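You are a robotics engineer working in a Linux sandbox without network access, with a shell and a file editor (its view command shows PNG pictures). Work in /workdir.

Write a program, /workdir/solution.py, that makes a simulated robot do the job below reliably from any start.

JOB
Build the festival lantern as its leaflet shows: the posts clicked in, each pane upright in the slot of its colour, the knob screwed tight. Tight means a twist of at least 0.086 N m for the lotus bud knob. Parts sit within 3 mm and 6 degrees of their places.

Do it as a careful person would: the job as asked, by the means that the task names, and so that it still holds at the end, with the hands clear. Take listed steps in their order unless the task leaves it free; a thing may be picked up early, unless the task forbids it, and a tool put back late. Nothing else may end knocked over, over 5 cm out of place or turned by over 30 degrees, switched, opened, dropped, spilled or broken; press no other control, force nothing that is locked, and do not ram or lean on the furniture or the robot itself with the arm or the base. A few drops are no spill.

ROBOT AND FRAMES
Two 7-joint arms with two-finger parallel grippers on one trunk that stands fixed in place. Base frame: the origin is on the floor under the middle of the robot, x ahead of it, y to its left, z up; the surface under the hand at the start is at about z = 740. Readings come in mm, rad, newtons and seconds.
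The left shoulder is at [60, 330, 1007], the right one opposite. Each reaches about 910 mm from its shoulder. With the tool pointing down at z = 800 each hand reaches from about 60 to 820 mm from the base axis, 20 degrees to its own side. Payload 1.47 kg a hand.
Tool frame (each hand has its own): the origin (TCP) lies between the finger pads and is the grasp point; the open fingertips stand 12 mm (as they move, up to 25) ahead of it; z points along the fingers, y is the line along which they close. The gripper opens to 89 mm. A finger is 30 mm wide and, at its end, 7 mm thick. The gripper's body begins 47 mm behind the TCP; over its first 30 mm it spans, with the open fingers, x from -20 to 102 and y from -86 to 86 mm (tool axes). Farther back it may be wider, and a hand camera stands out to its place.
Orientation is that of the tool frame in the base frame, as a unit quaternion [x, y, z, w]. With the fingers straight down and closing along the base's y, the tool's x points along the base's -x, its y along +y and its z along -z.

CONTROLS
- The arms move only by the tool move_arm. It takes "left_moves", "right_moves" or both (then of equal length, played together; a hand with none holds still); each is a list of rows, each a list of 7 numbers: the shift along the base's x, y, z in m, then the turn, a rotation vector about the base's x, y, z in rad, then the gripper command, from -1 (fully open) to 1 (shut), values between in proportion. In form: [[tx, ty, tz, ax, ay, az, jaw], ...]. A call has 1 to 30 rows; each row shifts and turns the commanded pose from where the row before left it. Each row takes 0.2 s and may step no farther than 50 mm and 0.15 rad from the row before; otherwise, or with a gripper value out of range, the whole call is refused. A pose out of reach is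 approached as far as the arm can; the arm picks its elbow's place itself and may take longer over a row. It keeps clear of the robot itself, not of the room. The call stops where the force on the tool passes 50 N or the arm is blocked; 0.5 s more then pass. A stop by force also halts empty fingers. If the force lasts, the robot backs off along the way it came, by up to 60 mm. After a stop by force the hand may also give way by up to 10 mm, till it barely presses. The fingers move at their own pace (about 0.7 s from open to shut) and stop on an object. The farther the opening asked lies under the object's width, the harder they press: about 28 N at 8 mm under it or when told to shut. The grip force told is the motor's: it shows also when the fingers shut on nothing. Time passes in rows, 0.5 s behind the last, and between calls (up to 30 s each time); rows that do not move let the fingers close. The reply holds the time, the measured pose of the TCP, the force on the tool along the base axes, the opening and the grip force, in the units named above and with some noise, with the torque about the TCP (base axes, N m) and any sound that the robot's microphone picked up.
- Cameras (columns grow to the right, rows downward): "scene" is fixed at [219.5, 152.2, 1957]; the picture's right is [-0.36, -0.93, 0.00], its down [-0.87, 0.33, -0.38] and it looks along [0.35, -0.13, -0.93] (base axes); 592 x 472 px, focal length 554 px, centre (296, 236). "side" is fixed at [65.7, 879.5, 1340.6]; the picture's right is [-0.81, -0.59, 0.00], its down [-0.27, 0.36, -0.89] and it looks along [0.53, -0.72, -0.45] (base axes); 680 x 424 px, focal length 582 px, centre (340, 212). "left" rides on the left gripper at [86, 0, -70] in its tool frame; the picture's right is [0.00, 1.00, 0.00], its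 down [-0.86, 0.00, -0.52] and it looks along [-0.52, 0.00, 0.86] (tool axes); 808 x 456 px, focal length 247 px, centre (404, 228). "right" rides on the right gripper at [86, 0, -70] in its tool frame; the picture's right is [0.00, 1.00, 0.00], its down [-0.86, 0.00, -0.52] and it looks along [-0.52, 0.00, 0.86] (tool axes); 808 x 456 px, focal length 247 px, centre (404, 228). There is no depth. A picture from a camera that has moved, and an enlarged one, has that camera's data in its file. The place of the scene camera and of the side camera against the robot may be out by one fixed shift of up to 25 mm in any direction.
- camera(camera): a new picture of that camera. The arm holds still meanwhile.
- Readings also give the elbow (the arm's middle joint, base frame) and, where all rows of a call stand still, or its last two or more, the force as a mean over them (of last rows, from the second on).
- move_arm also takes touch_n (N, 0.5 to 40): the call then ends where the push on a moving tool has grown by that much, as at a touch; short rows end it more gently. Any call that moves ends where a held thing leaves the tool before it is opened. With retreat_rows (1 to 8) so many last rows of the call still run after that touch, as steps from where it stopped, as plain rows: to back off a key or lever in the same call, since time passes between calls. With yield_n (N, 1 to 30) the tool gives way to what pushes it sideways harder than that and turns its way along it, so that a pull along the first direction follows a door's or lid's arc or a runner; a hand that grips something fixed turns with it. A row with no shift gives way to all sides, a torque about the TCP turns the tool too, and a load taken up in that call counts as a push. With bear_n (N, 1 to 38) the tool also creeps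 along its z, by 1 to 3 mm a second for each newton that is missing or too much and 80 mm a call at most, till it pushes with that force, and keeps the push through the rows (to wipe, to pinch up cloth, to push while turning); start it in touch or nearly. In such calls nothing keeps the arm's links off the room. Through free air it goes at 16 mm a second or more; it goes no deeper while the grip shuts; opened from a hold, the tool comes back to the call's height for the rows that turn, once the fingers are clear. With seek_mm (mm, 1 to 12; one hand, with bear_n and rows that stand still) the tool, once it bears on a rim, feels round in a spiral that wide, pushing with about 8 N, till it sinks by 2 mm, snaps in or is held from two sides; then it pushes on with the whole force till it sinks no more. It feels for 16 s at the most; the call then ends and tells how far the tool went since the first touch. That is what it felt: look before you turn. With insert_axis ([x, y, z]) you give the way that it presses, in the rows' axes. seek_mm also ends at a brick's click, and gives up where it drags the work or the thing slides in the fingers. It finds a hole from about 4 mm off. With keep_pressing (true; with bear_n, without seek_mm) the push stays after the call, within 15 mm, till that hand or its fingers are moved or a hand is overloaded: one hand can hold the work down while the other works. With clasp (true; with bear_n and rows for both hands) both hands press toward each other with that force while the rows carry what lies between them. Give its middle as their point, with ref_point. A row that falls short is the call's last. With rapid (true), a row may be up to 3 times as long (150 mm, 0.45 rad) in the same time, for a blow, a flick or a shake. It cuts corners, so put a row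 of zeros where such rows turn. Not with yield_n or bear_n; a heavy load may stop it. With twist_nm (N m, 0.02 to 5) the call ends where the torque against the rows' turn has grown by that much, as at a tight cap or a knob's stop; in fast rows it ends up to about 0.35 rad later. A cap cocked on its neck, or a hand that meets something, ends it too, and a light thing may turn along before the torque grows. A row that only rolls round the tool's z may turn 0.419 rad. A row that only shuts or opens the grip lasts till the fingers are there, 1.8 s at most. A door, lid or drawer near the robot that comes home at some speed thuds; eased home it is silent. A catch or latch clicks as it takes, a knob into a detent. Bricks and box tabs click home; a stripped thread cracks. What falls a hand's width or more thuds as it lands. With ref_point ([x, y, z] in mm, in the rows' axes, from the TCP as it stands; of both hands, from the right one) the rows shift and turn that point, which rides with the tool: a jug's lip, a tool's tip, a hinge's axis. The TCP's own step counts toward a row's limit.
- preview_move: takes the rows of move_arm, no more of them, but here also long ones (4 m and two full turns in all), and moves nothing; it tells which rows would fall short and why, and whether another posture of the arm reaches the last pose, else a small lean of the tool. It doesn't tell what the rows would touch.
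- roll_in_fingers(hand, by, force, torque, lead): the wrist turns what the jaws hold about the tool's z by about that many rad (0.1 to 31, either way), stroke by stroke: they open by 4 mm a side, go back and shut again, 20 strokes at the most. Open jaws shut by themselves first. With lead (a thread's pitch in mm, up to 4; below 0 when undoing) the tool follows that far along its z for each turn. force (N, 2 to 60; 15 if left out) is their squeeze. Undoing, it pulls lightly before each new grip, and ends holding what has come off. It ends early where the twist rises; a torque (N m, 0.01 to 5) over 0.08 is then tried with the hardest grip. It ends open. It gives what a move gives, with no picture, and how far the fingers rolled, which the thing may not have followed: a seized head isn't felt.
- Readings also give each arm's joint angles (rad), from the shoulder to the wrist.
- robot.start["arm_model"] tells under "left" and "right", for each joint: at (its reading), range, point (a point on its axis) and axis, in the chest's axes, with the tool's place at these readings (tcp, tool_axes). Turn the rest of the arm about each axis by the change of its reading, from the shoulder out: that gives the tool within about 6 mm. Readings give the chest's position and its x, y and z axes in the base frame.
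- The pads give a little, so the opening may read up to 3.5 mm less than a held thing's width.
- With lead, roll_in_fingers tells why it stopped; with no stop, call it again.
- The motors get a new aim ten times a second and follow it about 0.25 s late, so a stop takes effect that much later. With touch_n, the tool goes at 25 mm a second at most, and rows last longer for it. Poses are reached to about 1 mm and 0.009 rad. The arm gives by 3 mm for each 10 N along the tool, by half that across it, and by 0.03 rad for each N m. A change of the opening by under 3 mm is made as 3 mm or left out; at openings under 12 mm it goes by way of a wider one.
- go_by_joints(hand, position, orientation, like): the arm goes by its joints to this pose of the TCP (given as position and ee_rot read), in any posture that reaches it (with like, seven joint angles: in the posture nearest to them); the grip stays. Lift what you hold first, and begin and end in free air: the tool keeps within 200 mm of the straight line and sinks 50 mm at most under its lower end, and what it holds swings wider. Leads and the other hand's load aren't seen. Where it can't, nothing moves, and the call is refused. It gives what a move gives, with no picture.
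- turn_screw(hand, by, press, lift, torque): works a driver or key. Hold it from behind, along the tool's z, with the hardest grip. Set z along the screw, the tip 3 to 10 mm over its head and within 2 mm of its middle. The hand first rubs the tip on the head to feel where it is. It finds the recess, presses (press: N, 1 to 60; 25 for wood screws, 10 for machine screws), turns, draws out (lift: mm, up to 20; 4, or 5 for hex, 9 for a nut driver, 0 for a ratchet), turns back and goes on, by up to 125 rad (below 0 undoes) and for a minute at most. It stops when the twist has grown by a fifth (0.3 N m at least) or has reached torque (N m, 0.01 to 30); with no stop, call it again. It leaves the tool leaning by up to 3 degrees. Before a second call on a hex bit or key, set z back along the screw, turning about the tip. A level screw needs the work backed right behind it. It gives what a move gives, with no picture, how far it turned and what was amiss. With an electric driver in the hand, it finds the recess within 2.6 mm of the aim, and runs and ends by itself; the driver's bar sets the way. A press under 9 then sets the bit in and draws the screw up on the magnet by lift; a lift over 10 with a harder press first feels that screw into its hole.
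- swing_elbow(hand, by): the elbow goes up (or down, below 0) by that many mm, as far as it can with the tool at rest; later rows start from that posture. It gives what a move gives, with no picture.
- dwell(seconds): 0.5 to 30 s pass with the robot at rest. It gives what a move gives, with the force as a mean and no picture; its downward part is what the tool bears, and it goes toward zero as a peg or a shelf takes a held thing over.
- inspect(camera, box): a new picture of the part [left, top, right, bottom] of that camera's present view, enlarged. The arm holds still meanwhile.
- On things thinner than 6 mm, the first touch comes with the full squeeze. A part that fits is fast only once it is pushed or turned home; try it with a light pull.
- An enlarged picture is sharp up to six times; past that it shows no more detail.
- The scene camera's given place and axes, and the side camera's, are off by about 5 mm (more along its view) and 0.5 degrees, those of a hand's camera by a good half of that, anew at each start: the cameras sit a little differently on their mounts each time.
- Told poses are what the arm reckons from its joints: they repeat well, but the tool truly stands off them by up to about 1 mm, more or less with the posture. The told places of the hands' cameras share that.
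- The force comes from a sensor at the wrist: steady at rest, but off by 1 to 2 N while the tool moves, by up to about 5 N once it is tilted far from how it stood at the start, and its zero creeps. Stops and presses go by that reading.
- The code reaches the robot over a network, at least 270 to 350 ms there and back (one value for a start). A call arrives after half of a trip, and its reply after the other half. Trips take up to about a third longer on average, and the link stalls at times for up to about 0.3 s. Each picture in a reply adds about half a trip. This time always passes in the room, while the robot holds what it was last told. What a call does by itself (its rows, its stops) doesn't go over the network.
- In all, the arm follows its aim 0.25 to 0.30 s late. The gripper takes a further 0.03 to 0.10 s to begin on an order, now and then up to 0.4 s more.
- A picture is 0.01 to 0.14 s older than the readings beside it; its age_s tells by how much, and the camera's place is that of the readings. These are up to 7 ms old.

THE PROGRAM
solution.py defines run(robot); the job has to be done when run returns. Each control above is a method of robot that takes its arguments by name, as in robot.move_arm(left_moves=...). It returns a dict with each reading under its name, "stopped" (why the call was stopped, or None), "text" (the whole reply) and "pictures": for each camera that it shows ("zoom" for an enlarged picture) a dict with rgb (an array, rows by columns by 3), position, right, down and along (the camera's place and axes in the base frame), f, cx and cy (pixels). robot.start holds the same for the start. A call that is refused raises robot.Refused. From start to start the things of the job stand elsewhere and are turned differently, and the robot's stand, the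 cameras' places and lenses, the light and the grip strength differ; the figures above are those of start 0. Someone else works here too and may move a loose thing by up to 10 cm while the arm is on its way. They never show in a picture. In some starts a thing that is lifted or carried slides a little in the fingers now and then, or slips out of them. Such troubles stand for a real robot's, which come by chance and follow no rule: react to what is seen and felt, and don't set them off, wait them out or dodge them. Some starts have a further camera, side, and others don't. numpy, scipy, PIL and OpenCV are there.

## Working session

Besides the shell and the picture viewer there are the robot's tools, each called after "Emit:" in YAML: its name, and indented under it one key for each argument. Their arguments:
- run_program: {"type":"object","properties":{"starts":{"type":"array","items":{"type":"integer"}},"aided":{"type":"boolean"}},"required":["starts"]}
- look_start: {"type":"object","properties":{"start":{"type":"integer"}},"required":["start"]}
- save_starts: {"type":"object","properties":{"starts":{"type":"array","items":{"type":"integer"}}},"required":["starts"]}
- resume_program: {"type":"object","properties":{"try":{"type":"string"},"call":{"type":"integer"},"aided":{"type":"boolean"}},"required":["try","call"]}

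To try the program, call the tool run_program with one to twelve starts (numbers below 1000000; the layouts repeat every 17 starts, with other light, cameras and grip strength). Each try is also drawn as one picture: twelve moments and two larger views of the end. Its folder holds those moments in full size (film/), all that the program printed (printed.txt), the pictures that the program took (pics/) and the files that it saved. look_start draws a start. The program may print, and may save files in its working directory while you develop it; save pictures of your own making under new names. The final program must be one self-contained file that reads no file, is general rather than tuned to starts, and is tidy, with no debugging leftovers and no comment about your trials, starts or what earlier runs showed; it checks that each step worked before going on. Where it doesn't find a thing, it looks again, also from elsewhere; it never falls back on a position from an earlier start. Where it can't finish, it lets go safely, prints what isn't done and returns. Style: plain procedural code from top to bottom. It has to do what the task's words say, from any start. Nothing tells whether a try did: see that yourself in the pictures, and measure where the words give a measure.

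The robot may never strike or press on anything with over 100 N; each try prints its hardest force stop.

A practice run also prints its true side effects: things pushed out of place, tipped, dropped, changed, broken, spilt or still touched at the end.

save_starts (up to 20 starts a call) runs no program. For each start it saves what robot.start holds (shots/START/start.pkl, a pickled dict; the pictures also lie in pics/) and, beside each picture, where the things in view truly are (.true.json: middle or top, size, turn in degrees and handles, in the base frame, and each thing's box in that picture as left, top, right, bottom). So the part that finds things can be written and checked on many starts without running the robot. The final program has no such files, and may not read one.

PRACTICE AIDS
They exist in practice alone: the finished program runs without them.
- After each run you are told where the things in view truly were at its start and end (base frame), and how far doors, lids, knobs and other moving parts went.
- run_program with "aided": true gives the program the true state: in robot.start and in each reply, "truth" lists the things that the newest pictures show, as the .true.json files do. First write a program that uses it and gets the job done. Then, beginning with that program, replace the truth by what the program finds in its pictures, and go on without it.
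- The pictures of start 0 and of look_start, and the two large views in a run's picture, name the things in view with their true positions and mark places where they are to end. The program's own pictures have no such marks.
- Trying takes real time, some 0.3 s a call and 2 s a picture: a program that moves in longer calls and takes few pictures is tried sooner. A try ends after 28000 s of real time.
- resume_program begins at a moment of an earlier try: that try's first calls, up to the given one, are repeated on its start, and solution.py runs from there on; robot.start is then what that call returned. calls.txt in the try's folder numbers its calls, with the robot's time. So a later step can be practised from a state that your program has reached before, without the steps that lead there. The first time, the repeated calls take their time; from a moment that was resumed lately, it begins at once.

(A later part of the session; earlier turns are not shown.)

```bash
cd /workdir && wc -l src/*.py && ls dev
```

```text
   114 src/10_head.py
   237 src/20_shapes.py
   153 src/30_arm.py
   410 src/40_vision.py
   165 src/50_find.py
   265 src/55_survey.py
   179 src/57_fallen.py
   228 src/60_move.py
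   299 src/70_plan.py
   436 src/80_handle.py
   155 src/90_job.py
  2641 total
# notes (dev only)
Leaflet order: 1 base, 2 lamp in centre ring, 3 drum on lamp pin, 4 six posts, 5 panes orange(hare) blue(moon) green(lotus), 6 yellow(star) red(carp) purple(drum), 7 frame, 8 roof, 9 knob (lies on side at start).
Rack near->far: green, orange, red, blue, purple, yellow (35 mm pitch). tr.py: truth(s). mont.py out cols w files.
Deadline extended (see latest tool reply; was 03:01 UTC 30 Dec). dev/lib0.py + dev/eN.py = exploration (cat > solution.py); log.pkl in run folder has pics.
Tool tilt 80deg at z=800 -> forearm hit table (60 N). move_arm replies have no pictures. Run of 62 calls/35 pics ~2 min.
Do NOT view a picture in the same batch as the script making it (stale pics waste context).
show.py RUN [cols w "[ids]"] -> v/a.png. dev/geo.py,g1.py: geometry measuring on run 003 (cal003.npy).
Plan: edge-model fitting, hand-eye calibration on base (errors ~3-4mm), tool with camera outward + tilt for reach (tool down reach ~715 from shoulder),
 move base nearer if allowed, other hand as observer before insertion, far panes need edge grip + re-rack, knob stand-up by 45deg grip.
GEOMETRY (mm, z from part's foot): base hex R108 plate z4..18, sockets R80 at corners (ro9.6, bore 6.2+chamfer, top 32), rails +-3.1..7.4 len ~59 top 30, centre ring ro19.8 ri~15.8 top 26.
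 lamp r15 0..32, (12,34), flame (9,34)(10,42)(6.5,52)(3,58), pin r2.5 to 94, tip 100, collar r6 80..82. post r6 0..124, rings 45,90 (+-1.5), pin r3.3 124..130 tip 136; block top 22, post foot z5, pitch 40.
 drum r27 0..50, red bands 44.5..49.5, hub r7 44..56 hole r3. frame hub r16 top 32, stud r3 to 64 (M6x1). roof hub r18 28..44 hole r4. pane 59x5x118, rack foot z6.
Run 004 (start 1): base is loose (5 N), lifted by centre ring (TCP z 783.5, w 39) and moved 115 mm: NO side effect. Lamp placed OK (foot z 758). 
 Deltas seem relative to last COMMANDED pose (track it); each move has ~0.6mm/0.2deg random error, joints have deadband. Arm gets stuck in bad postures (joint 6/7 limit) -> need own IK + go_by_joints.
 Drum at 887,-209 with tilt 45: 'arm is stretched'. Posts pressed with 30N seek: z mid 827 (foot 759), no click told yet.
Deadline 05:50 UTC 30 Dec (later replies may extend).
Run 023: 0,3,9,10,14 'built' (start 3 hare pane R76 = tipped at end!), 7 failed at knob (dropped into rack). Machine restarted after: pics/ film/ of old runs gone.
[ctx8] knob rim touch at TCP 974.6 in all runs (kinematic z repeatable to 0.3; vision z biased ~1 mm) -> heights snapped to nominal. Watcher view backlit -> matches() failed repeatedly (023_start3 640 s). Panes tip LATER in ~4/36 (jiggle?) -> PEEK experiment
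Run 024 (aided+PEEK 11,13,15,16): panes leaning 2deg ALL tip later, upright ones survive screw; knocks in enter tip neighbours. knob model 1 mm too high -> knob_gap None -> re-took knob with roof. Start 11: pane slipped out over rack, leaning 20deg (need general 6-DoF recovery). dev/pk.py RUN = tilt changes
PLAN ctx8: (1) small fixes knob model/drum squeeze/lamp collar/lean look-over by hand cam; (2) dropped things: general 6-DoF finder (CEM on colour+edges, multi view), corner grips for lying things, HAND-OVER for pane/post, emblem cue for pane top; dev drop hook; (3) final pane check (+undo) ; (4) safe let-go
[ctx9] bring split (carry_on, take_hold, check_seat); knob never lifted off its thread
Run 025 (aided 18,19,21,22,25,30): 21,22,25 ok. 18: glare on base + rack re-found flipped 180 (keep yaw in find). 19: post slipped, stood upright on table. 22: drum slipped, recovered. 30: knob 2 mm higher in hand -> on rim, fell, rolled out of reach. SLIP-OUTS in ~1/3 of starts.
PLAN ctx9: find_fallen (multi-view carve + 6DoF fit), askew things, spare grips + hand-over, emblem cue; knob: verify by watcher before opening
[ctx9] wrote src/57_fallen.py, spare_grips, plan_meeting/plan_passing, pass_over, lay_down, fit_held rewrite (untested)
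cal003.npy
ck.py
collect.py
e1.py
e2.py
e3.py
ed.py
emb.py
fake.py
g1.py
g2.py
geo.py
lib0.py
log.py
off.py
peek.py
pk.py
pk2.py
pose.py
slides.py
t1.py
t2.py
t3.py
t7.py
t8.py
why.py
x1.py
x2.py
x3.py
```

```bash
cd /workdir && cat src/80_handle.py
```

```text
# ---------------------------------------------------------------- taking things

def find_again(root, hand, view):
    """Fits a loose thing in a close view; if it is not there, looks for it round about."""
    if view is not None:
        there = settle_on(root, view, [root["pose"]], 10, 0.08)
        if there and evidence(firm_family(root), [view])[0] > 0.75 or settle_anyhow(root, view):
            return True
    for camera in (hand, *fixed_cameras()):
        if find(root, photo(camera), middle_of(root), 150):
            return True
    for member in family(root):
        member["lost"] = True
    return False


def look_at(thing, hand):
    """Measures a thing from the hand that waits by it. False if it is no longer about there."""
    root, before = root_of(thing), middle_of(thing)
    view = photo(hand, room_round([thing], 20 if root is thing else 45))
    if thing["host"] in HANDS:
        return view is not None and fit_held(thing, [view, photo(thing["host"])], [], 2)
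    if view and is_askew(thing):
        fit([view], [afloat(thing, 1.5)])
    elif not find_again(root, hand, view) or view is None:
        return False
    if norm(middle_of(thing) - before) > 12:
        return False
    for pane in riders(root["name"]) if thing["kind"] == "pane" else []:
        if pane["kind"] == "pane" and norm(pane["pose"][0] - thing["pose"][0]) < 45:
            find_lean(pane, [view])
    if root is not thing:
        fit([view], [in_holder(thing)], (3, 2, 1.5, 1.0, 0.7))
    elif thing["kind"] == "pane" and not is_askew(thing):
        tell_top(thing, [view])
    if not borne_out([thing], [view]):
        thing.update(host=None, lost=True)
    level_out(root)
    return not thing["lost"]


def centred(pose, thing, grip):
    """A thing's pose in the tool frame after the fingers have shut on it."""
    point = carry(pose, carry(grip["pose"], vec(0, 0, 12)))
    closing = pose[1] @ grip["pose"][1][:, 1]
    if thing["kind"] in ("pane", "base"):
        rotation = align(closing, vec(0, 1, 0))
    else:
        rotation = align(pose[1][:, 2], unit(pose[1][:, 2] * (1, 0, 1)))
    return shifted(pivoted(pose, rotation, point), -point[1] * vec(0, 1, 0))


def let_go(hand, opening):
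    """Opens the fingers and draws them back."""
    for thing in riders(hand):
        thing["host"] = None
    set_opening(hand, opening)
    return go(hand, backed(tool_pose(hand)))


def grasp(thing, hand, grip, angle):
    """Goes to a thing, looks at it and shuts the fingers on it. False if they hold nothing."""
    on_thing = compose((vec(0, 0, 0), spin(angle)), grip["pose"])
    STATE["opening"][hand] = grip["opening"]
    if not ((thing["host"] in HANDS or park(other_hand(hand)))
            and travel(hand, backed(compose(thing["pose"], on_thing)))
            and not thing["lost"] and look_at(thing, hand)):
        return False
    tool = compose(thing["pose"], on_thing)
    if off_goal(hand, backed(tool)) > 25 \
            or hand_gap(obstacles(hand, family(thing)), tool, grip["opening"]) < 0.7:
        return False
    free = force_on(hand)
    if go_exactly(hand, backed(tool, BACK - 5), 1.5) and go(hand, tool, touch_n=5) \
            and go_exactly(hand, tool, touch_n=5) and norm(force_on(hand) - free) < 4:
        set_opening(hand, max(grip["width"] - (5 if thing["kind"] == "drum" else 9), 0))
        if is_gripped(hand, grip):
            planned = thing["pose"][0], thing["pose"][1] @ spin(angle)
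            in_hand = centred(compose(invert(tool_pose(hand)), planned), thing, grip)
            thing.update({"host": hand, "lost": False, "grip": grip,
                          "in hand": (in_hand[0], in_hand[1] @ spin(-angle))})
            return True
    let_go(hand, grip["opening"])
    return False


def take(thing, hand, grip, angle):
    """Grasps a thing and draws it straight out of where it stands."""
    rise, host = rise_of(thing), thing["host"]
    if not grasp(thing, hand, grip, angle):
        return False
    start = STATE["aim"][hand]
    if not go(hand, shifted(tool_pose(hand), rise * UP), touch_n=6) and thing["host"] == hand:
        play(hand, straight(STATE["aim"][hand], start))
        let_go(hand, grip["opening"])
        thing["host"] = host
    return thing["host"] == hand


def pass_over(thing, station):
    """Passes the held thing from hand to hand till it is held by a grip that serves at a station."""
    for _ in range(4):
        giver, held, plan = thing["host"], thing["grip"], plan_passing(thing, station)
        if plan is None:
            return False
        (meeting, grip, angle), taker = plan, other_hand(giver)
        if not (park(taker) and travel(giver, meeting) and thing["host"] == giver):
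            return False
        if grasp(thing, taker, grip, angle):
            let_go(giver, held["opening"])
            park(giver)
        if thing["host"] not in HANDS:
            return False
        if thing["host"] == taker and grip["places"] and abs(grip["tilt"]) <= station["steepest"]:
            return True
    return False


def lay_down(thing):
    """Lowers the held thing, however it is held, onto a free part of the table and lets go."""
    hand = thing["host"]
    park(other_hand(hand))
    for spot in free_spots(hand, thing):
        axes = tool_axes(heading(spot - shoulder(hand)[:2]))
        below = max(carry(thing["in hand"], thing["shape"]["skin"])[:, 2].max(), 25)
        if travel(hand, (vec(*spot, TABLE + below + 25), axes)):
            break
    aim = STATE["aim"][hand]
    play(hand, straight(aim, (vec(*aim[0][:2], TABLE + 20), aim[1]), 10), touch_n=3)
    let_go(hand, thing["grip"]["opening"] + 10)
    thing["lost"] = True


# ---------------------------------------------------------------- watching a joint

def height_over(thing, station):
    return thing["pose"][0][2] - seat_pose(station)[0][2]


def joint_of(station):
    """Points that enclose the place where a thing meets its seat."""
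    reach = (-station["size"], station["size"])
    return seat_pose(station)[0] + grid(reach, reach, (-8, 8)) + station["mouth"] * UP


def watch(hand, thing, station):
    """Takes the free hand to where its camera best shows the held thing go into its seat.

    The holding hand's camera can't tell well how the thing lies between the pads."""
    seat, held = seat_pose(station)[0], tool_pose(thing["host"])
    cloud, height = obstacles(hand).data, height_over(thing, station)
    tree = cKDTree(np.vstack([cloud, cloud - height * UP, cloud + BACK * UP]))
    skin = skin_of([thing])
    skin = np.r_[skin[thinned(len(skin), 30)], joint_of(station) + height * UP]
    lens, others, ranked = lens_of(hand), known_things(family(thing)), []
    for pose, awkward in viewpoints(hand, seat, tree, (230, 320), (930, 1020, 1110), (0.45, 0.85)):
        view = lens_at(lens, pose)
        seen = in_sight(view, np.r_[skin, skin - height * UP], others).reshape(2, -1).mean(1)
        ray = middle_of(thing) - height * UP - view["told"][0]
        merit = seen[0] * (0.3 + seen[1]) * (0.4 + abs(unit(ray) @ held[1][:, 1]))
        if seen[0] > 0.4:
            tried = sum(norm(pose[0] - spot) < 120 for spot in station["poor views"])
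            ranked.append((norm(ray) / 1500 + 0.4 * awkward + 0.5 * tried - merit, pose))
    return go_and_look(hand, ranked, tree)


def in_fingers(thing, play):
    """A held thing, free to slide and turn on the pads, as fit takes it."""
    twist = 3 if thing["kind"] in ("frame", "roof") else 1
    return thing, pivot_of(thing), freedom(play * vec(1.5, 0.3, 1.5), play * vec(0.5, 2.5, twist),
                                           tool_pose(thing["host"])[1])


def fit_held(thing, views, roots, sideways):
    """Fits a held thing along with things on the table. False if the views don't bear it out.

    The last so many views show it from the side; only they can tell if it slid in the fingers."""
    start, fits = thing["pose"], []
    for slid in (False, True) if sideways else (False,):
        set_pose(thing, start)
        if slid:
            search(thing, views[-sideways:], 28, 0.6)
        fit(views, [in_fingers(thing, 1.0 if sideways else 0.1)]
            + [resting(root, 2.0) for root in roots])
        fits.append((merit_of(thing, views) - 0.03 * slid, [view["error"] for view in views],
                     [member["pose"] for member in (thing, *roots)]))
    _, errors, poses = max(fits, key=lambda row: row[0])
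    for view, error in zip(views, errors):
        view["error"] = error
    for member, pose in zip((thing, *roots), poses):
        set_pose(member, pose)
    if not matches(thing, views):
        set_pose(thing, start)
        return False
    sunk = start[0][2] - thing["pose"][0][2]
    common = sum(TABLE - root["pose"][0][2] for root in roots)
    set_pose(thing, shifted(thing["pose"], (sunk if abs(sunk - common) < 1.2 else common) * UP))
    thing["in hand"] = compose(invert(tool_pose(thing["host"])), thing["pose"])
    return True


def look_at_joint(thing, station, watchers):
    """Measures the held thing and what it goes into, in the same pictures. False if either is
    not as it should be."""
    hand, root = thing["host"], root_of(THINGS[station["host"]])
    own = [view for view in (photo(hand), photo(hand, joint_of(station))) if view]
    across = [photo(camera, np.r_[room_round([thing], 35), joint_of(station)])
              for camera in watchers]
    views = own + [view for view in across if view]
    set_pose(root, at_rest(root, root["pose"]))
    start = root["pose"]
    held = fit_held(thing, views, [root], len(views) - len(own))
    if watchers and not matches(root, views):
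        set_pose(root, start)
        search(root, views, 8, 0.05)
        held = fit_held(thing, views, [root], len(views) - len(own))
    pose, stands = root["pose"], matches(root, views)
    if not stands:
        stands = find_again(root, hand, None) and norm(root["pose"][0] - pose[0]) < 1.5
        if stands:
            set_pose(root, pose)
    level_out(root)
    return held and stands


def matches(thing, views):
    """Whether each view that shows enough of a thing has its edges where they should be."""
    found = [evidence(firm_family(thing), [view]) for view in views]
    return all(count < 40 or edges > 0.6 for edges, _, count in found)


# ---------------------------------------------------------------- joining things

def tool_over(thing, station, angle, height):
    """The tool's pose that has the held thing so high over its seat."""
    position, axes = seat_pose(station)
    return compose((position + height * UP, axes @ spin(angle)), invert(thing["in hand"]))


def off_line(thing, station, goal):
    """How far aside the held thing's joint is from where it would be with the tool at the goal."""
    joint = seat_pose(station)[0] + (height_over(thing, station) + station["foot"]) * UP
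    change = compose(goal, invert(tool_pose(thing["host"])))
    twist = abs(turn_of(change[1])[2]) * station["size"] if thing["shape"]["fold"] else 0
    return norm((carry(change, joint) - joint)[:2]) + 0.5 * twist


def enter(thing, station, angle, aside, free):
    """Eases the held thing into the mouth of its seat in small steps, each of which also
    corrects it sideways. False if it meets the rim."""
    hand, entry, height = thing["host"], station["entry"], height_over(thing, station)
    for step in range(20):
        goal = shifted(tool_over(thing, station, angle, height), aside)
        waiting = 0.6 < height - entry < 3.2 and step < 10 and off_line(thing, station, goal) > 0.35
        down = 0.3 if waiting else min(2.0, max(1.3, height - entry - 2.5))
        go(hand, shifted(eased(hand, goal), -down * UP))
        if thing["host"] != hand:
            return False
        height = height_over(thing, station)
        if height < max(entry - 3, station["short"]) or (force_on(hand) - free)[2] > 2.5:
            break
    return height < max(entry - 2, station["short"])


def lower(thing, station):
    """Lowers the held thing till it meets something, and harder if it sticks on the way in.
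    False if it does not get to its seat."""
    hand = thing["host"]
    for push in (3, 5, 8):
        drop, aim = height_over(thing, station) + 8, STATE["aim"][hand]
        play(hand, straight(aim, shifted(aim, -drop * UP), 2.0), touch_n=push)
        if thing["host"] != hand or height_over(thing, station) < station["short"]:
            return thing["host"] == hand
    return False


def insert(thing, station, angle):
    """Brings the held thing down from over its seat and in. Where it meets the rim, it is
    lifted and tried a little aside, best the way that the rim pushed it."""
    hand, aside = thing["host"], 0 * UP
    go_exactly(hand, tool_over(thing, station, angle, height_over(thing, station)), 1.5)
    free = force_on(hand)
    if not (go(hand, tool_over(thing, station, angle, station["entry"] + 7), touch_n=5)
            and thing["host"] == hand and look_at_joint(thing, station, [])):
        return False
    for guess in ring_of(1.0, 0, 5)[[0, 2, 4, 1, 3]]:
        if enter(thing, station, angle, aside, free):
            return lower(thing, station)
        push = (force_on(hand) - free) * (1, 1, 0)
        aside = aside + 0.8 * unit(push) if norm(push) > 1 else seat_pose(station)[1] @ guess
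        go(hand, shifted(tool_pose(hand), 4 * UP))
        if thing["host"] != hand or norm(force_on(hand) - free) > 3:
            break
    return False


def put(thing, station, angle):
    """Carries the held thing to a station and lowers it in. It is still held when this ends."""
    hand = thing["host"]
    for _ in range(3):
        grip = dict(thing["grip"], pose=invert(thing["in hand"]))
        cost, better = best_stance(hand, obstacles(hand, family(thing), parked=True), thing,
                                   seat_pose(station), station["rise"], grip)
        angle = better if cost < math.inf else angle
        if not (park(other_hand(hand)) and thing["host"] == hand
                and travel(hand, tool_over(thing, station, angle, station["rise"]))
                and thing["host"] == hand):
            return False
        if station["host"] is None:
            return lower(thing, station)
        seat = seat_pose(station)[0]
        watchers = [other_hand(hand)] if watch(other_hand(hand), thing, station) else fixed_cameras()
        if thing["host"] == hand and look_at_joint(thing, station, watchers) \
                and norm(seat_pose(station)[0] - seat) < 12 \
                and insert(thing, station, angle):
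            return True
        if thing["host"] != hand:
            return False
        station["poor views"].append(tool_pose(other_hand(hand))[0])
        go(hand, shifted(tool_pose(hand),
                         max(station["rise"] - height_over(thing, station), 0) * UP))
        if thing["host"] != hand or THINGS[station["host"]]["lost"]:
            return False
    return False


def press(post, station):
    """Pushes the held post straight down, a little harder each time, till it clicks."""
    hand = post["host"]
    (position, axes), aim, free = tool_pose(hand), STATE["aim"][hand], force_on(hand)[2]
    clicked = False
    for _ in range(25):
        push = force_on(hand)[2] - free
        if clicked or push > 45.5 or post["host"] != hand:
            break
        down = min(4.0, (47 - push) / 1.5)
        moved = go(hand, (vec(*position[:2], tool_pose(hand)[0][2] - down), axes))
        clicked = "snap" in STATE["text"] or "click" in STATE["text"]
        if not moved:
            return clicked
    play(hand, straight(STATE["aim"][hand], (vec(*aim[0][:2], tool_pose(hand)[0][2]), aim[1])))
    return clicked


def check_seat(thing, station):
    """Whether the hands' cameras show a thing at a station, where one of the hands just had it."""
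    hands = sorted(HANDS, key=lambda hand: norm(tool_pose(hand)[0] - middle_of(thing)))
    views = [view for view in (photo(hand, room_round([thing], 45)) for hand in hands) if view]
    return fit_seated(thing, station, views)


def screw(knob, station):
    """Turns the held knob down its thread till it is tight on the roof."""
    hand = knob["host"]
    by, over_knob = 20, tool_pose(hand)[0][2] - knob["pose"][0][2]
    for _ in range(8):
        note(STATE["robot"].roll_in_fingers(hand=hand, by=by, force=15, torque=TWIST,
                                            lead=math.copysign(1, by)))
        STATE["aim"][hand], STATE["opening"][hand] = tool_pose(hand), knob["grip"]["opening"]
        tight = by > 0 and "torque asked" in str(STATE["stopped"])
        stand_still(hand)
        if not check_seat(knob, station):
            return False
        if tight and height_over(knob, station) < 2:
            return True
        by, axes = -7 if tight else 20, tool_pose(hand)[1]
        go_exactly(hand, (knob["pose"][0] + over_knob * UP, align(axes[:, 2], -UP) @ axes),
                   touch_n=5)
    return False


def stand_free(pane, hand):
    """Opens the fingers round a pane, at first only a little. It has play in its slot and may
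    tip; then it is taken again and set down a little to the other side."""
    home, aside = tool_pose(hand), 0.0
    across = home[1][:, 1]
    for tries_left in range(11, -1, -1):
        for opening in (10.5, 17):
            STATE["opening"][hand] = opening
            stand_still(hand, 6)
        views = [photo(hand, room_round([pane], 10))]
        find_lean(pane, views)
        fit(views, [in_holder(pane)])
        lean = pane["pose"][1][:, 2] @ across
        if abs(lean) < 1.4 * DEG or not tries_left:
            break
        aside = np.clip(aside - math.copysign(0.3, lean), -0.6, 0.6)
        set_opening(hand, 0)
        for rise in (2.0, -0.3):
            go(hand, shifted(home, aside * across + rise * UP))


def is_at(thing, station):
    return not thing["lost"] and thing["station"] is station and thing["host"] == station["host"]


def sits_at(thing, station):
    """Whether a thing is known to sit right in a station's seat; a pane may yet lean there."""
    off = norm(thing["pose"][0] - seat_pose(station)[0])
    return is_at(thing, station) and (off < 4 if thing["kind"] == "pane"
                                      else off < 2.5 and lean_of(thing) < 4.5 * DEG)


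def take_hold(thing, station):
    """Grasps a thing where it is, by a grip that suits its station. Gives the hand, or None."""
    here = make_station(None, thing["pose"], 0, 0, 0, steepest=station["steepest"])
    cost, *hop = best_hop(thing, here, here, {}, grips_of(thing["kind"]))
    if cost == math.inf:
        return None
    if grasp(thing, *hop[:3]):
        return hop[0]
    thing["failures"].append((hop[0], hop[1]["cost"]))
    return None


def release(thing, station, hand):
    """Lets go of a thing at its station and checks with both cameras that it sits right."""
    thing.update(host=station["host"], station=station, lost=False)
    if thing["kind"] == "pane" and station["host"] == "base":
        stand_free(thing, hand)
    let_go(hand, max(thing["grip"]["opening"], STATE["opening"][hand]))
    if station["host"] is None:
        set_pose(thing, at_rest(thing, thing["pose"]))
        return look_at(thing, hand) and is_upright(thing["pose"]) == is_upright(station["seat"])
    return check_seat(thing, station) and sits_at(thing, station)


def straighten(pane):
    """Takes a pane that leans against a rail of its slot and sets it upright."""
    hand = take_hold(pane, pane["station"])
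    if hand:
        foot, axes = pane["pose"]
        go_exactly(hand, pivoted(tool_pose(hand), align(axes[:, 2], UP), foot), touch_n=8)
        release(pane, pane["station"], hand)
```

```bash
cd /workdir && cat src/10_head.py src/90_job.py src/57_fallen.py
```

```text
"""Builds the festival lantern in the order of its leaflet.

Lengths are in mm and angles in rad. A pose is a pair (position, axes). Each thing is found by
fitting its known shape to the pictures, and is looked at again before it is taken or joined.
"""
import itertools
import math

import cv2
import numpy as np
from scipy.ndimage import gaussian_filter
from scipy.optimize import least_squares, linear_sum_assignment
from scipy.spatial import ConvexHull, cKDTree
from scipy.spatial.transform import Rotation

HANDS = ("left", "right")
SIDE = {"left": 1.0, "right": -1.0}
TABLE = 740.0
OPEN = 89.0
DEG = math.pi / 180
UP = np.array([0.0, 0.0, 1.0])
LEVEL = np.eye(3)
ORIGIN = (np.zeros(3), LEVEL)
SITE = np.array([510.0, 0.0, TABLE])   # where both hands reach all round the lantern
TWIST = 0.13   # N m; safely over the 0.086 that counts as tight
PANE_ORDER = ("orange", "blue", "green", "yellow", "red", "purple")

STATE = {}    # the robot, its latest readings, its aims and the cameras' corrections
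THINGS = {}   # every thing on the table by name


# ---------------------------------------------------------------- vectors and poses

def vec(*numbers):
    return np.array(numbers, float)


def norm(vector):
    return np.linalg.norm(vector, axis=-1)


def unit(vector):
    return vector / np.maximum(norm(vector), 1e-9)[..., None]


def wrap(angle, period=2 * math.pi):
    return (angle + period / 2) % period - period / 2


def heading(vector):
    return math.atan2(vector[1], vector[0])


def turn(rotation_vector):
    return Rotation.from_rotvec(rotation_vector).as_matrix()


def turn_of(axes):
    return Rotation.from_matrix(axes).as_rotvec()


def spin(angle):
    """A turn about z."""
    c, s = math.cos(angle), math.sin(angle)
    return np.array([[c, -s, 0], [s, c, 0], [0, 0, 1]])


def align(start, end):
    """The smallest turn that takes one direction to another."""
    axis = np.cross(start, end)
    return turn(unit(axis) * math.atan2(norm(axis), start @ end))


def tool_axes(yaw, tilt=0.0):
    """A tool that points down and, by its tilt, toward the yaw; the camera is on that side."""
    c, s = math.cos(tilt), math.sin(tilt)
    return spin(yaw) @ np.array([[c, 0, s], [0, -1, 0], [s, 0, -c]])


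def compose(outer, inner):
    return outer[0] + outer[1] @ inner[0], outer[1] @ inner[1]


def invert(pose):
    return -pose[0] @ pose[1], pose[1].T


def carry(pose, points):
    return points @ pose[1].T + pose[0]


def shifted(pose, shift):
    return pose[0] + shift, pose[1]


def pivoted(pose, rotation, point):
    return point + rotation @ (pose[0] - point), rotation @ pose[1]


def span(reach, step):
    """Even steps from -reach to reach, with zero among them."""
    count = int(math.ceil(reach / step - 1e-6))
    return np.arange(-count, count + 1) * (reach / max(count, 1))


def grid(*ranges):
    return np.array(list(itertools.product(*ranges)), float)


def thinned(count, most):
    """Indices of at most so many items, spread evenly."""
    return np.linspace(0, count - 1, min(count, most)).round().astype(int)


# ---------------------------------------------------------------- the job

def put_back(thing, start):
    """Frees the hand of a thing that could not be put where it should go."""
    hand = thing["host"]
    for station in [start] * (start["host"] is None) + way_stations(thing)[:3]:
        if thing["host"] == hand and thing["grip"]["places"] and put(thing, station, 0.0):
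            release(thing, station, hand)
    if thing["host"] == hand:
        lay_down(thing)


def carry_on(thing, goals):
    """Carries a thing one hop nearer to the goals. Gives the station where a hand now holds it."""
    hop = plan_move(thing, goals)
    if hop is None:
        return None
    station, hand, grip, angle, end_angle = hop
    start = thing["station"] if thing["host"] else table_station(at_rest(thing, thing["pose"]))
    thing["stations"] = [start, station or goals[0]]
    if take(thing, hand, grip, angle) and (station or pass_over(thing, goals[0])) \
            and put(thing, station or goals[0], end_angle):
        return station or goals[0]
    thing["failures"].append((hand, grip["cost"]))
    if thing["host"] in HANDS:
        put_back(thing, start)
    return None


def bring(thing, goals, fasten=None):
    """Brings a thing to one of the goals, by way of other places if it takes another grip.
    fasten is what remains to be done there before the hand lets go."""
    for _ in range(10):
        refresh()
        if not find_missing():
            return False
        if not fasten and any(sits_at(thing, goal) for goal in goals):
            return True
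        if fasten and is_at(thing, goals[0]):
            station = goals[0] if take_hold(thing, goals[0]) else None
        else:
            station = carry_on(thing, goals)
        if station:
            hand, arrived = thing["host"], any(station is goal for goal in goals)
            fast = arrived and fasten is not None and fasten(thing, station)
            if release(thing, station, hand) and arrived and not fasten or fast:
                return True
    return False


def slide_base():
    """Draws the base along the table to where both hands reach all round it."""
    base = THINGS["base"]
    for _ in range(4):
        refresh()
        start = base["pose"][0]
        if max(norm((start - shoulder(hand))[:2]) for hand in HANDS) < 590:
            return True
        others = cKDTree(skin_of(known_things(family(base)))[:, :2])
        spots = SITE + grid(span(100, 10), span(60, 10), [0])
        way = start + np.linspace(0.2, 1, 9)[:, None, None] * (spots - start)
        room = others.query(way[..., :2])[0] - 108
        far = np.max([norm((spots - shoulder(hand))[:, :2]) for hand in HANDS], axis=0)
        merit = (0.3 * room[-1].clip(max=50) - far.clip(min=560) - 0.1 * norm(spots - start)
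                 - 1000 * (room.min(0) < min(6, others.query(start[:2])[0] - 109)))
        spot = spots[merit.argmax()]
        if norm(spot - start) < 12:
            return True
        hand, grip, angle = plan_slide(base, spot)
        if hand is None:
            return False
        if grasp(base, hand, grip, angle):
            aim = STATE["aim"][hand]
            shift = (spot - base["pose"][0]) * (1, 1, 0) + 0.5 * UP
            play(hand, straight(aim, shifted(aim, shift), 10))
            let_go(hand, grip["opening"])
            set_pose(base, at_rest(base, base["pose"]))
            look_at(base, hand)
    return False


def stand_knob():
    knob = THINGS["knob"]
    spots = [station for station in way_stations(knob) if is_upright(station["seat"])]
    return bring(knob, spots)


def set_pane(pane, slot):
    """Brings a pane to its slot, and straightens it as long as it tips there."""
    for _ in range(5):
        if not bring(pane, [slot]):
            return False
        if lean_of(pane) < 3 * DEG:
            break
        straighten(pane)
    return True


def set_panes_upright(slots):
    """Straightens the panes till all stand plumb: one that leans would tip at the next jolt."""
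    for _ in range(12):
        refresh()
        if not look_over_panes():
            continue
        pane = max(of_kind("pane"), key=lean_of)
        if lean_of(pane) < 1.1 * DEG:
            return True
        straighten(pane)
        if not set_pane(pane, slots[pane["colour"]]):
            return False
    return look_over_panes() and max(map(lean_of, of_kind("pane"))) < 2.5 * DEG


def build():
    """The leaflet's steps in their order. Gives what is left undone."""
    if not survey():
        return "finding the parts"
    stand_knob()
    if not bring(THINGS["lamp"], [make_station("base", (PLATE * UP, LEVEL), 7.6, 26, 28)]):
        return "the lamp"
    if not bring(THINGS["drum"], [make_station("lamp", (38 * UP, LEVEL), 18, 72, 32, 2.5, foot=38)]):
        return "the shadow drum"
    slide_base()
    sockets = [make_station("base", socket, 13.6, 145, 20, 3.0, steepest=0) for socket in SOCKETS]
    sockets.sort(key=lambda socket: -norm(seat_pose(socket)[0] - shoulder("left")))
    for socket in sockets:
        post = min(of_kind("post"), key=lambda post: (post["host"] == "base",
                                                      norm(post["pose"][0] - shoulder("left"))))
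        if not bring(post, [socket], press):
            return "the posts"
    slots = {colour: make_station("base", STATE["slots"][colour], 13.0, 148, 40)
             for colour in PANE_ORDER}
    for colour, slot in slots.items():
        if not set_pane(next(pane for pane in of_kind("pane") if pane["colour"] == colour), slot):
            return f"the {colour} pane"
    if not set_panes_upright(slots):
        return "the panes"
    if not bring(THINGS["frame"], [make_station("base", (142 * UP, LEVEL), 12, 24, 95)]):
        return "the top frame"
    if not bring(THINGS["roof"], [make_station("frame", (10 * UP, LEVEL), 32, 60, 110, 2.5, foot=22)]):
        return "the roof"
    if not bring(THINGS["knob"], [make_station("roof", (44 * UP, LEVEL), 10, 25, 25, 7.7, steepest=0)],
                 screw):
        return "the knob"
    return None


def run(robot):
    take_stock(robot)
    for hand in HANDS:
        go_by_joints(hand, parking_pose(hand))
    undone = build()
    for hand in HANDS:
        park(hand)
    print("The lantern is built." if undone is None else f"Not done: {undone} and what follows.")
# ---------------------------------------------------------------- finding what has fallen

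CELL = 5.0   # the side of the cells in which a fallen thing is sought


def viewpoints(hand, spot, tree, aways, levels, leans):
    """Poses in easy reach from which the hand faces a spot, each with how awkward it is."""
    bearing, poses = heading(spot - shoulder(hand)), []
    for around, away, level, lean, roll in grid(span(2.0, 0.4), aways, levels, leans,
                                                (-1.4, 0, 1.4)):
        toward = spin(bearing + around)[:, 0]
        poses.append((vec(*(spot - away * toward)[:2], level),
                      turn(lean * np.cross(toward, UP)) @ tool_axes(bearing + roll)))
    joints, strain = postures(hand, poses)
    wrists = arm_links(hand, joints)[0][:, 4]
    own_side = (SIDE[hand] * wrists[:, 1] > 40) & (wrists[:, 0] > 130)
    awkward = (0.15 - joints[:, 1]).clip(0) + (0.5 - joints[:, 5]).clip(0) + strain ** 3
    easy = (strain < 0.8) & own_side & (arm_gaps(tree, hand, joints) > 40)
    return [(poses[k], awkward[k]) for k in np.flatnonzero(easy)]


def go_and_look(hand, ranked, tree):
    """Takes the hand to the best of some (cost, pose) that has room and a way to it."""
    roomy = (pose for _, pose in sorted(ranked, key=lambda pair: pair[0])
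             if hand_gap(tree, pose, OPEN) > 35)
    STATE["opening"][hand] = OPEN
    return any(travel(hand, pose) for pose in itertools.islice(roomy, 6))


def look_round(spot):
    """Views from many sides of what lies round a spot on the table."""
    around, rays = spot + grid(span(130, 65), span(130, 65), (5, 130)), [np.zeros(3)]
    for hand in HANDS:
        park(hand)
    views = [photo(camera, around) for camera in fixed_cameras()]
    for hand, count in zip(sorted(HANDS, key=lambda hand: norm(spot - shoulder(hand))), (3, 2)):
        tree, lens = obstacles(hand), lens_of(hand)
        options = viewpoints(hand, spot, tree, (70, 200, 330), (990, 1070), (0.2, 0.7))
        for _ in range(count):
            ranked = []
            for pose, awkward in options:
                view = lens_at(lens, pose)
                ray = view["told"][0] - spot
                novelty = min(norm(unit(ray) - np.array(rays)).min(), 0.7)
                ranked.append((norm(ray) / 600 + 0.4 * awkward - 1.5 * novelty
                               - in_sight(view, around, []).mean(), pose))
            if go_and_look(hand, ranked, tree):
                views.append(photo(hand, around))
                rays.append(unit(lens_of(hand)["told"][0] - spot))
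        park(hand)
    return [view for view in views if view]


def colour_votes(thing, view, points):
    """How much a view speaks for or against the thing being at each point. Its colour counts
    for little in front of known things, which may have that colour too."""
    shrink = max(1, int(0.6 * CELL / pixel_size(view, points.mean(0))))
    names = {thing["colour"] or COLOUR_NAMES[int(c)] for c in set(thing["shape"]["dots"][:, 6])}
    pixels, others = project(view, points), known_things([thing])
    alike, anew = (np.max([sample_map(picture, name, shrink, pixels) for name in names], axis=0)
                   for picture in (view, unexplained(view, [thing])))
    seen = np.concatenate([in_sight(view, part, others) for part in np.array_split(points, 40)])
    return seen * ((alike - 0.3).clip(max=0.12) + (anew - 0.4).clip(0))


def likely_poses(thing, views, spot):
    """Poses of any kind round a spot, at which all views show the thing's colours."""
    shape, size = thing["shape"], (69, 69, 50)
    cells = np.indices(size).reshape(3, -1).T
    points = spot + CELL * (cells - (34, 34, -0.5))
    votes = np.mean([colour_votes(thing, view, points) for view in views], axis=0).reshape(size)
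    smooth = gaussian_filter(votes.clip(0), shape["radius"] / CELL / 5)
    middles = np.argsort(-smooth.ravel())[:3000]
    rim = int(shape["radius"] / CELL) + 2
    votes = np.pad(votes, rim, constant_values=-0.2)
    strides = np.array(votes.strides) // votes.itemsize
    body = shape["dots"][:40, :3] - shape["dots"][:40, 3:6] - shape["middle"]
    turns = Rotation.random(2000, random_state=0).as_matrix()
    starts = (cells[middles] + rim) @ strides
    offsets = (body @ turns.transpose(0, 2, 1) / CELL).round().astype(int) @ strides
    scores = np.array([votes.ravel()[row[:, None] + starts].mean(0) for row in offsets])
    best, where = scores.max(1), points[middles[scores.argmax(1)]]
    poses = []
    while len(poses) < 8 and best.max() > 0:
        k = best.argmax()
        poses.append((where[k] - turns[k] @ shape["middle"], turns[k]))
        best[norm(where - where[k]) + shape["radius"] * norm(turns[:, :, 2] - turns[k, :, 2])
             < 20] = 0
    return poses


def afloat(thing, play):
    """A thing that is free in every way, as fit takes it."""
    return thing, middle_of(thing), freedom([play] * 3, [play * 90 / thing["shape"]["radius"]] * 3)


def search_freely(thing, views):
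    """Moves and turns a thing every way, in ever smaller steps, to where the views show it."""
    for step in (4.0, 3.0, 1.5):
        shifts = step * grid(*[range(-2, 3)] * 3)
        turns = grid((-1, 0, 1), (-1, 0, 1), (-1, 0, 1) if thing["shape"]["fold"] else [0])
        turns = turns * (1.5 * step / vec(*thing["shape"]["reaches"])) @ thing["pose"][1].T
        scores = sum(sweep(thing, view, shifts, turns, step, 60, 120) for view in views)
        row, column = np.unravel_index(scores.argmax(), scores.shape)
        set_pose(thing, shifted(pivoted(thing["pose"], turn(turns[row]), pivot_of(thing)),
                                shifts[column]))


def tell_top(pane, views):
    """Turns a loose pane's pose end for end if the views say so: its dark rim is widest at the
    foot, and its emblem is nearer the top."""
    vote = 0.0
    for view in views:
        face = 2.5 * np.sign(carry(invert(pane["pose"]), eye_of(view)[0])[1])
        for way in (1, -1):
            rim, field, emblem = (carry(pane["pose"], grid(range(-wide, wide + 1, 2), [face],
                                                           59 + way * np.arange(*heights)))
                                  for wide, heights in ((22, (-52, -45)), (22, (-41, -35)),
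                                                        (8, (13, 25))))
            rim, field, emblem = (sample(view["rgb"], project(view, points))[
                in_sight(view, points, known_things([pane]))] for points in (rim, field, emblem))
            clear = abs(unit(eye_of(view)[0] - middle_of(pane)) @ pane["pose"][1][:, 1])
            if min(len(rim), len(field)) > 40:
                vote += way * clear * np.log(np.median(field.sum(1)) / np.median(rim.sum(1)))
            if len(emblem) > 40:
                vote += 0.3 * way * clear * (colour_distance(chroma(emblem), pane["colour"])
                                             > 0.3).mean()
    if vote < 0:
        set_pose(pane, pivoted(pane["pose"], turn(math.pi * pane["pose"][1][:, 1]),
                               middle_of(pane)))


def is_near_seat(thing, station):
    off = thing["pose"][0] - seat_pose(station)[0]
    return (norm(off[:2]) < (9 if thing["kind"] == "pane" else 3)
            and abs(off[2]) < station["short"] + 1 and lean_of(thing) < 9 * DEG)


def find_fallen(thing):
    """Looks for a part round where it was last known, however it has come to lie."""
    start, spot = thing["pose"], vec(*middle_of(thing)[:2], TABLE)
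    views, fits = look_round(spot), []
    stations = [station for station in thing["stations"] if station["host"]]
    near = [other for other in known_things() if other["host"] is None and not is_askew(other)
            and other["kind"] != "leaflet" and norm(other["pose"][0] - spot) < 300]
    fit(views, [resting(other) for other in near])
    others = cKDTree(skin_of(known_things()))
    for pose in [start, *map(seat_pose, stations), *likely_poses(thing, views, spot)]:
        set_pose(thing, pose)
        search_freely(thing, views)
        fit(views, [afloat(thing, 4)] + [resting(other, 0.3) for other in near])
        shared = (others.query(skin_of([thing]))[0] < 3).mean()
        if shared < 0.65 and borne_out([thing], views):
            fits.append((merit_of(thing, views), thing["pose"]))
    if not fits:
        set_pose(thing, start)
        return False
    set_pose(thing, max(fits, key=lambda pair: pair[0])[1])
    fit(views, [afloat(thing, 1)] + [resting(other, 0.3) for other in near])
    if thing["kind"] == "pane":
        tell_top(thing, views)
    pose = thing["pose"]
    if not any(is_near_seat(thing, station) and fit_seated(thing, station, views)
               for station in stations):
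        set_pose(thing, pose)
        thing.update(lost=False, failures=[])
        if not is_askew(thing):
            set_pose(thing, at_rest(thing, pose))
    return True


def find_missing():
    """Finds again whatever has dropped out of a hand or is not where it was."""
    for thing in loose_things():
        if thing["lost"] and thing["kind"] not in ("leaflet", "base", "rack", "block"):
            find_fallen(thing)
    return find_lost()
```

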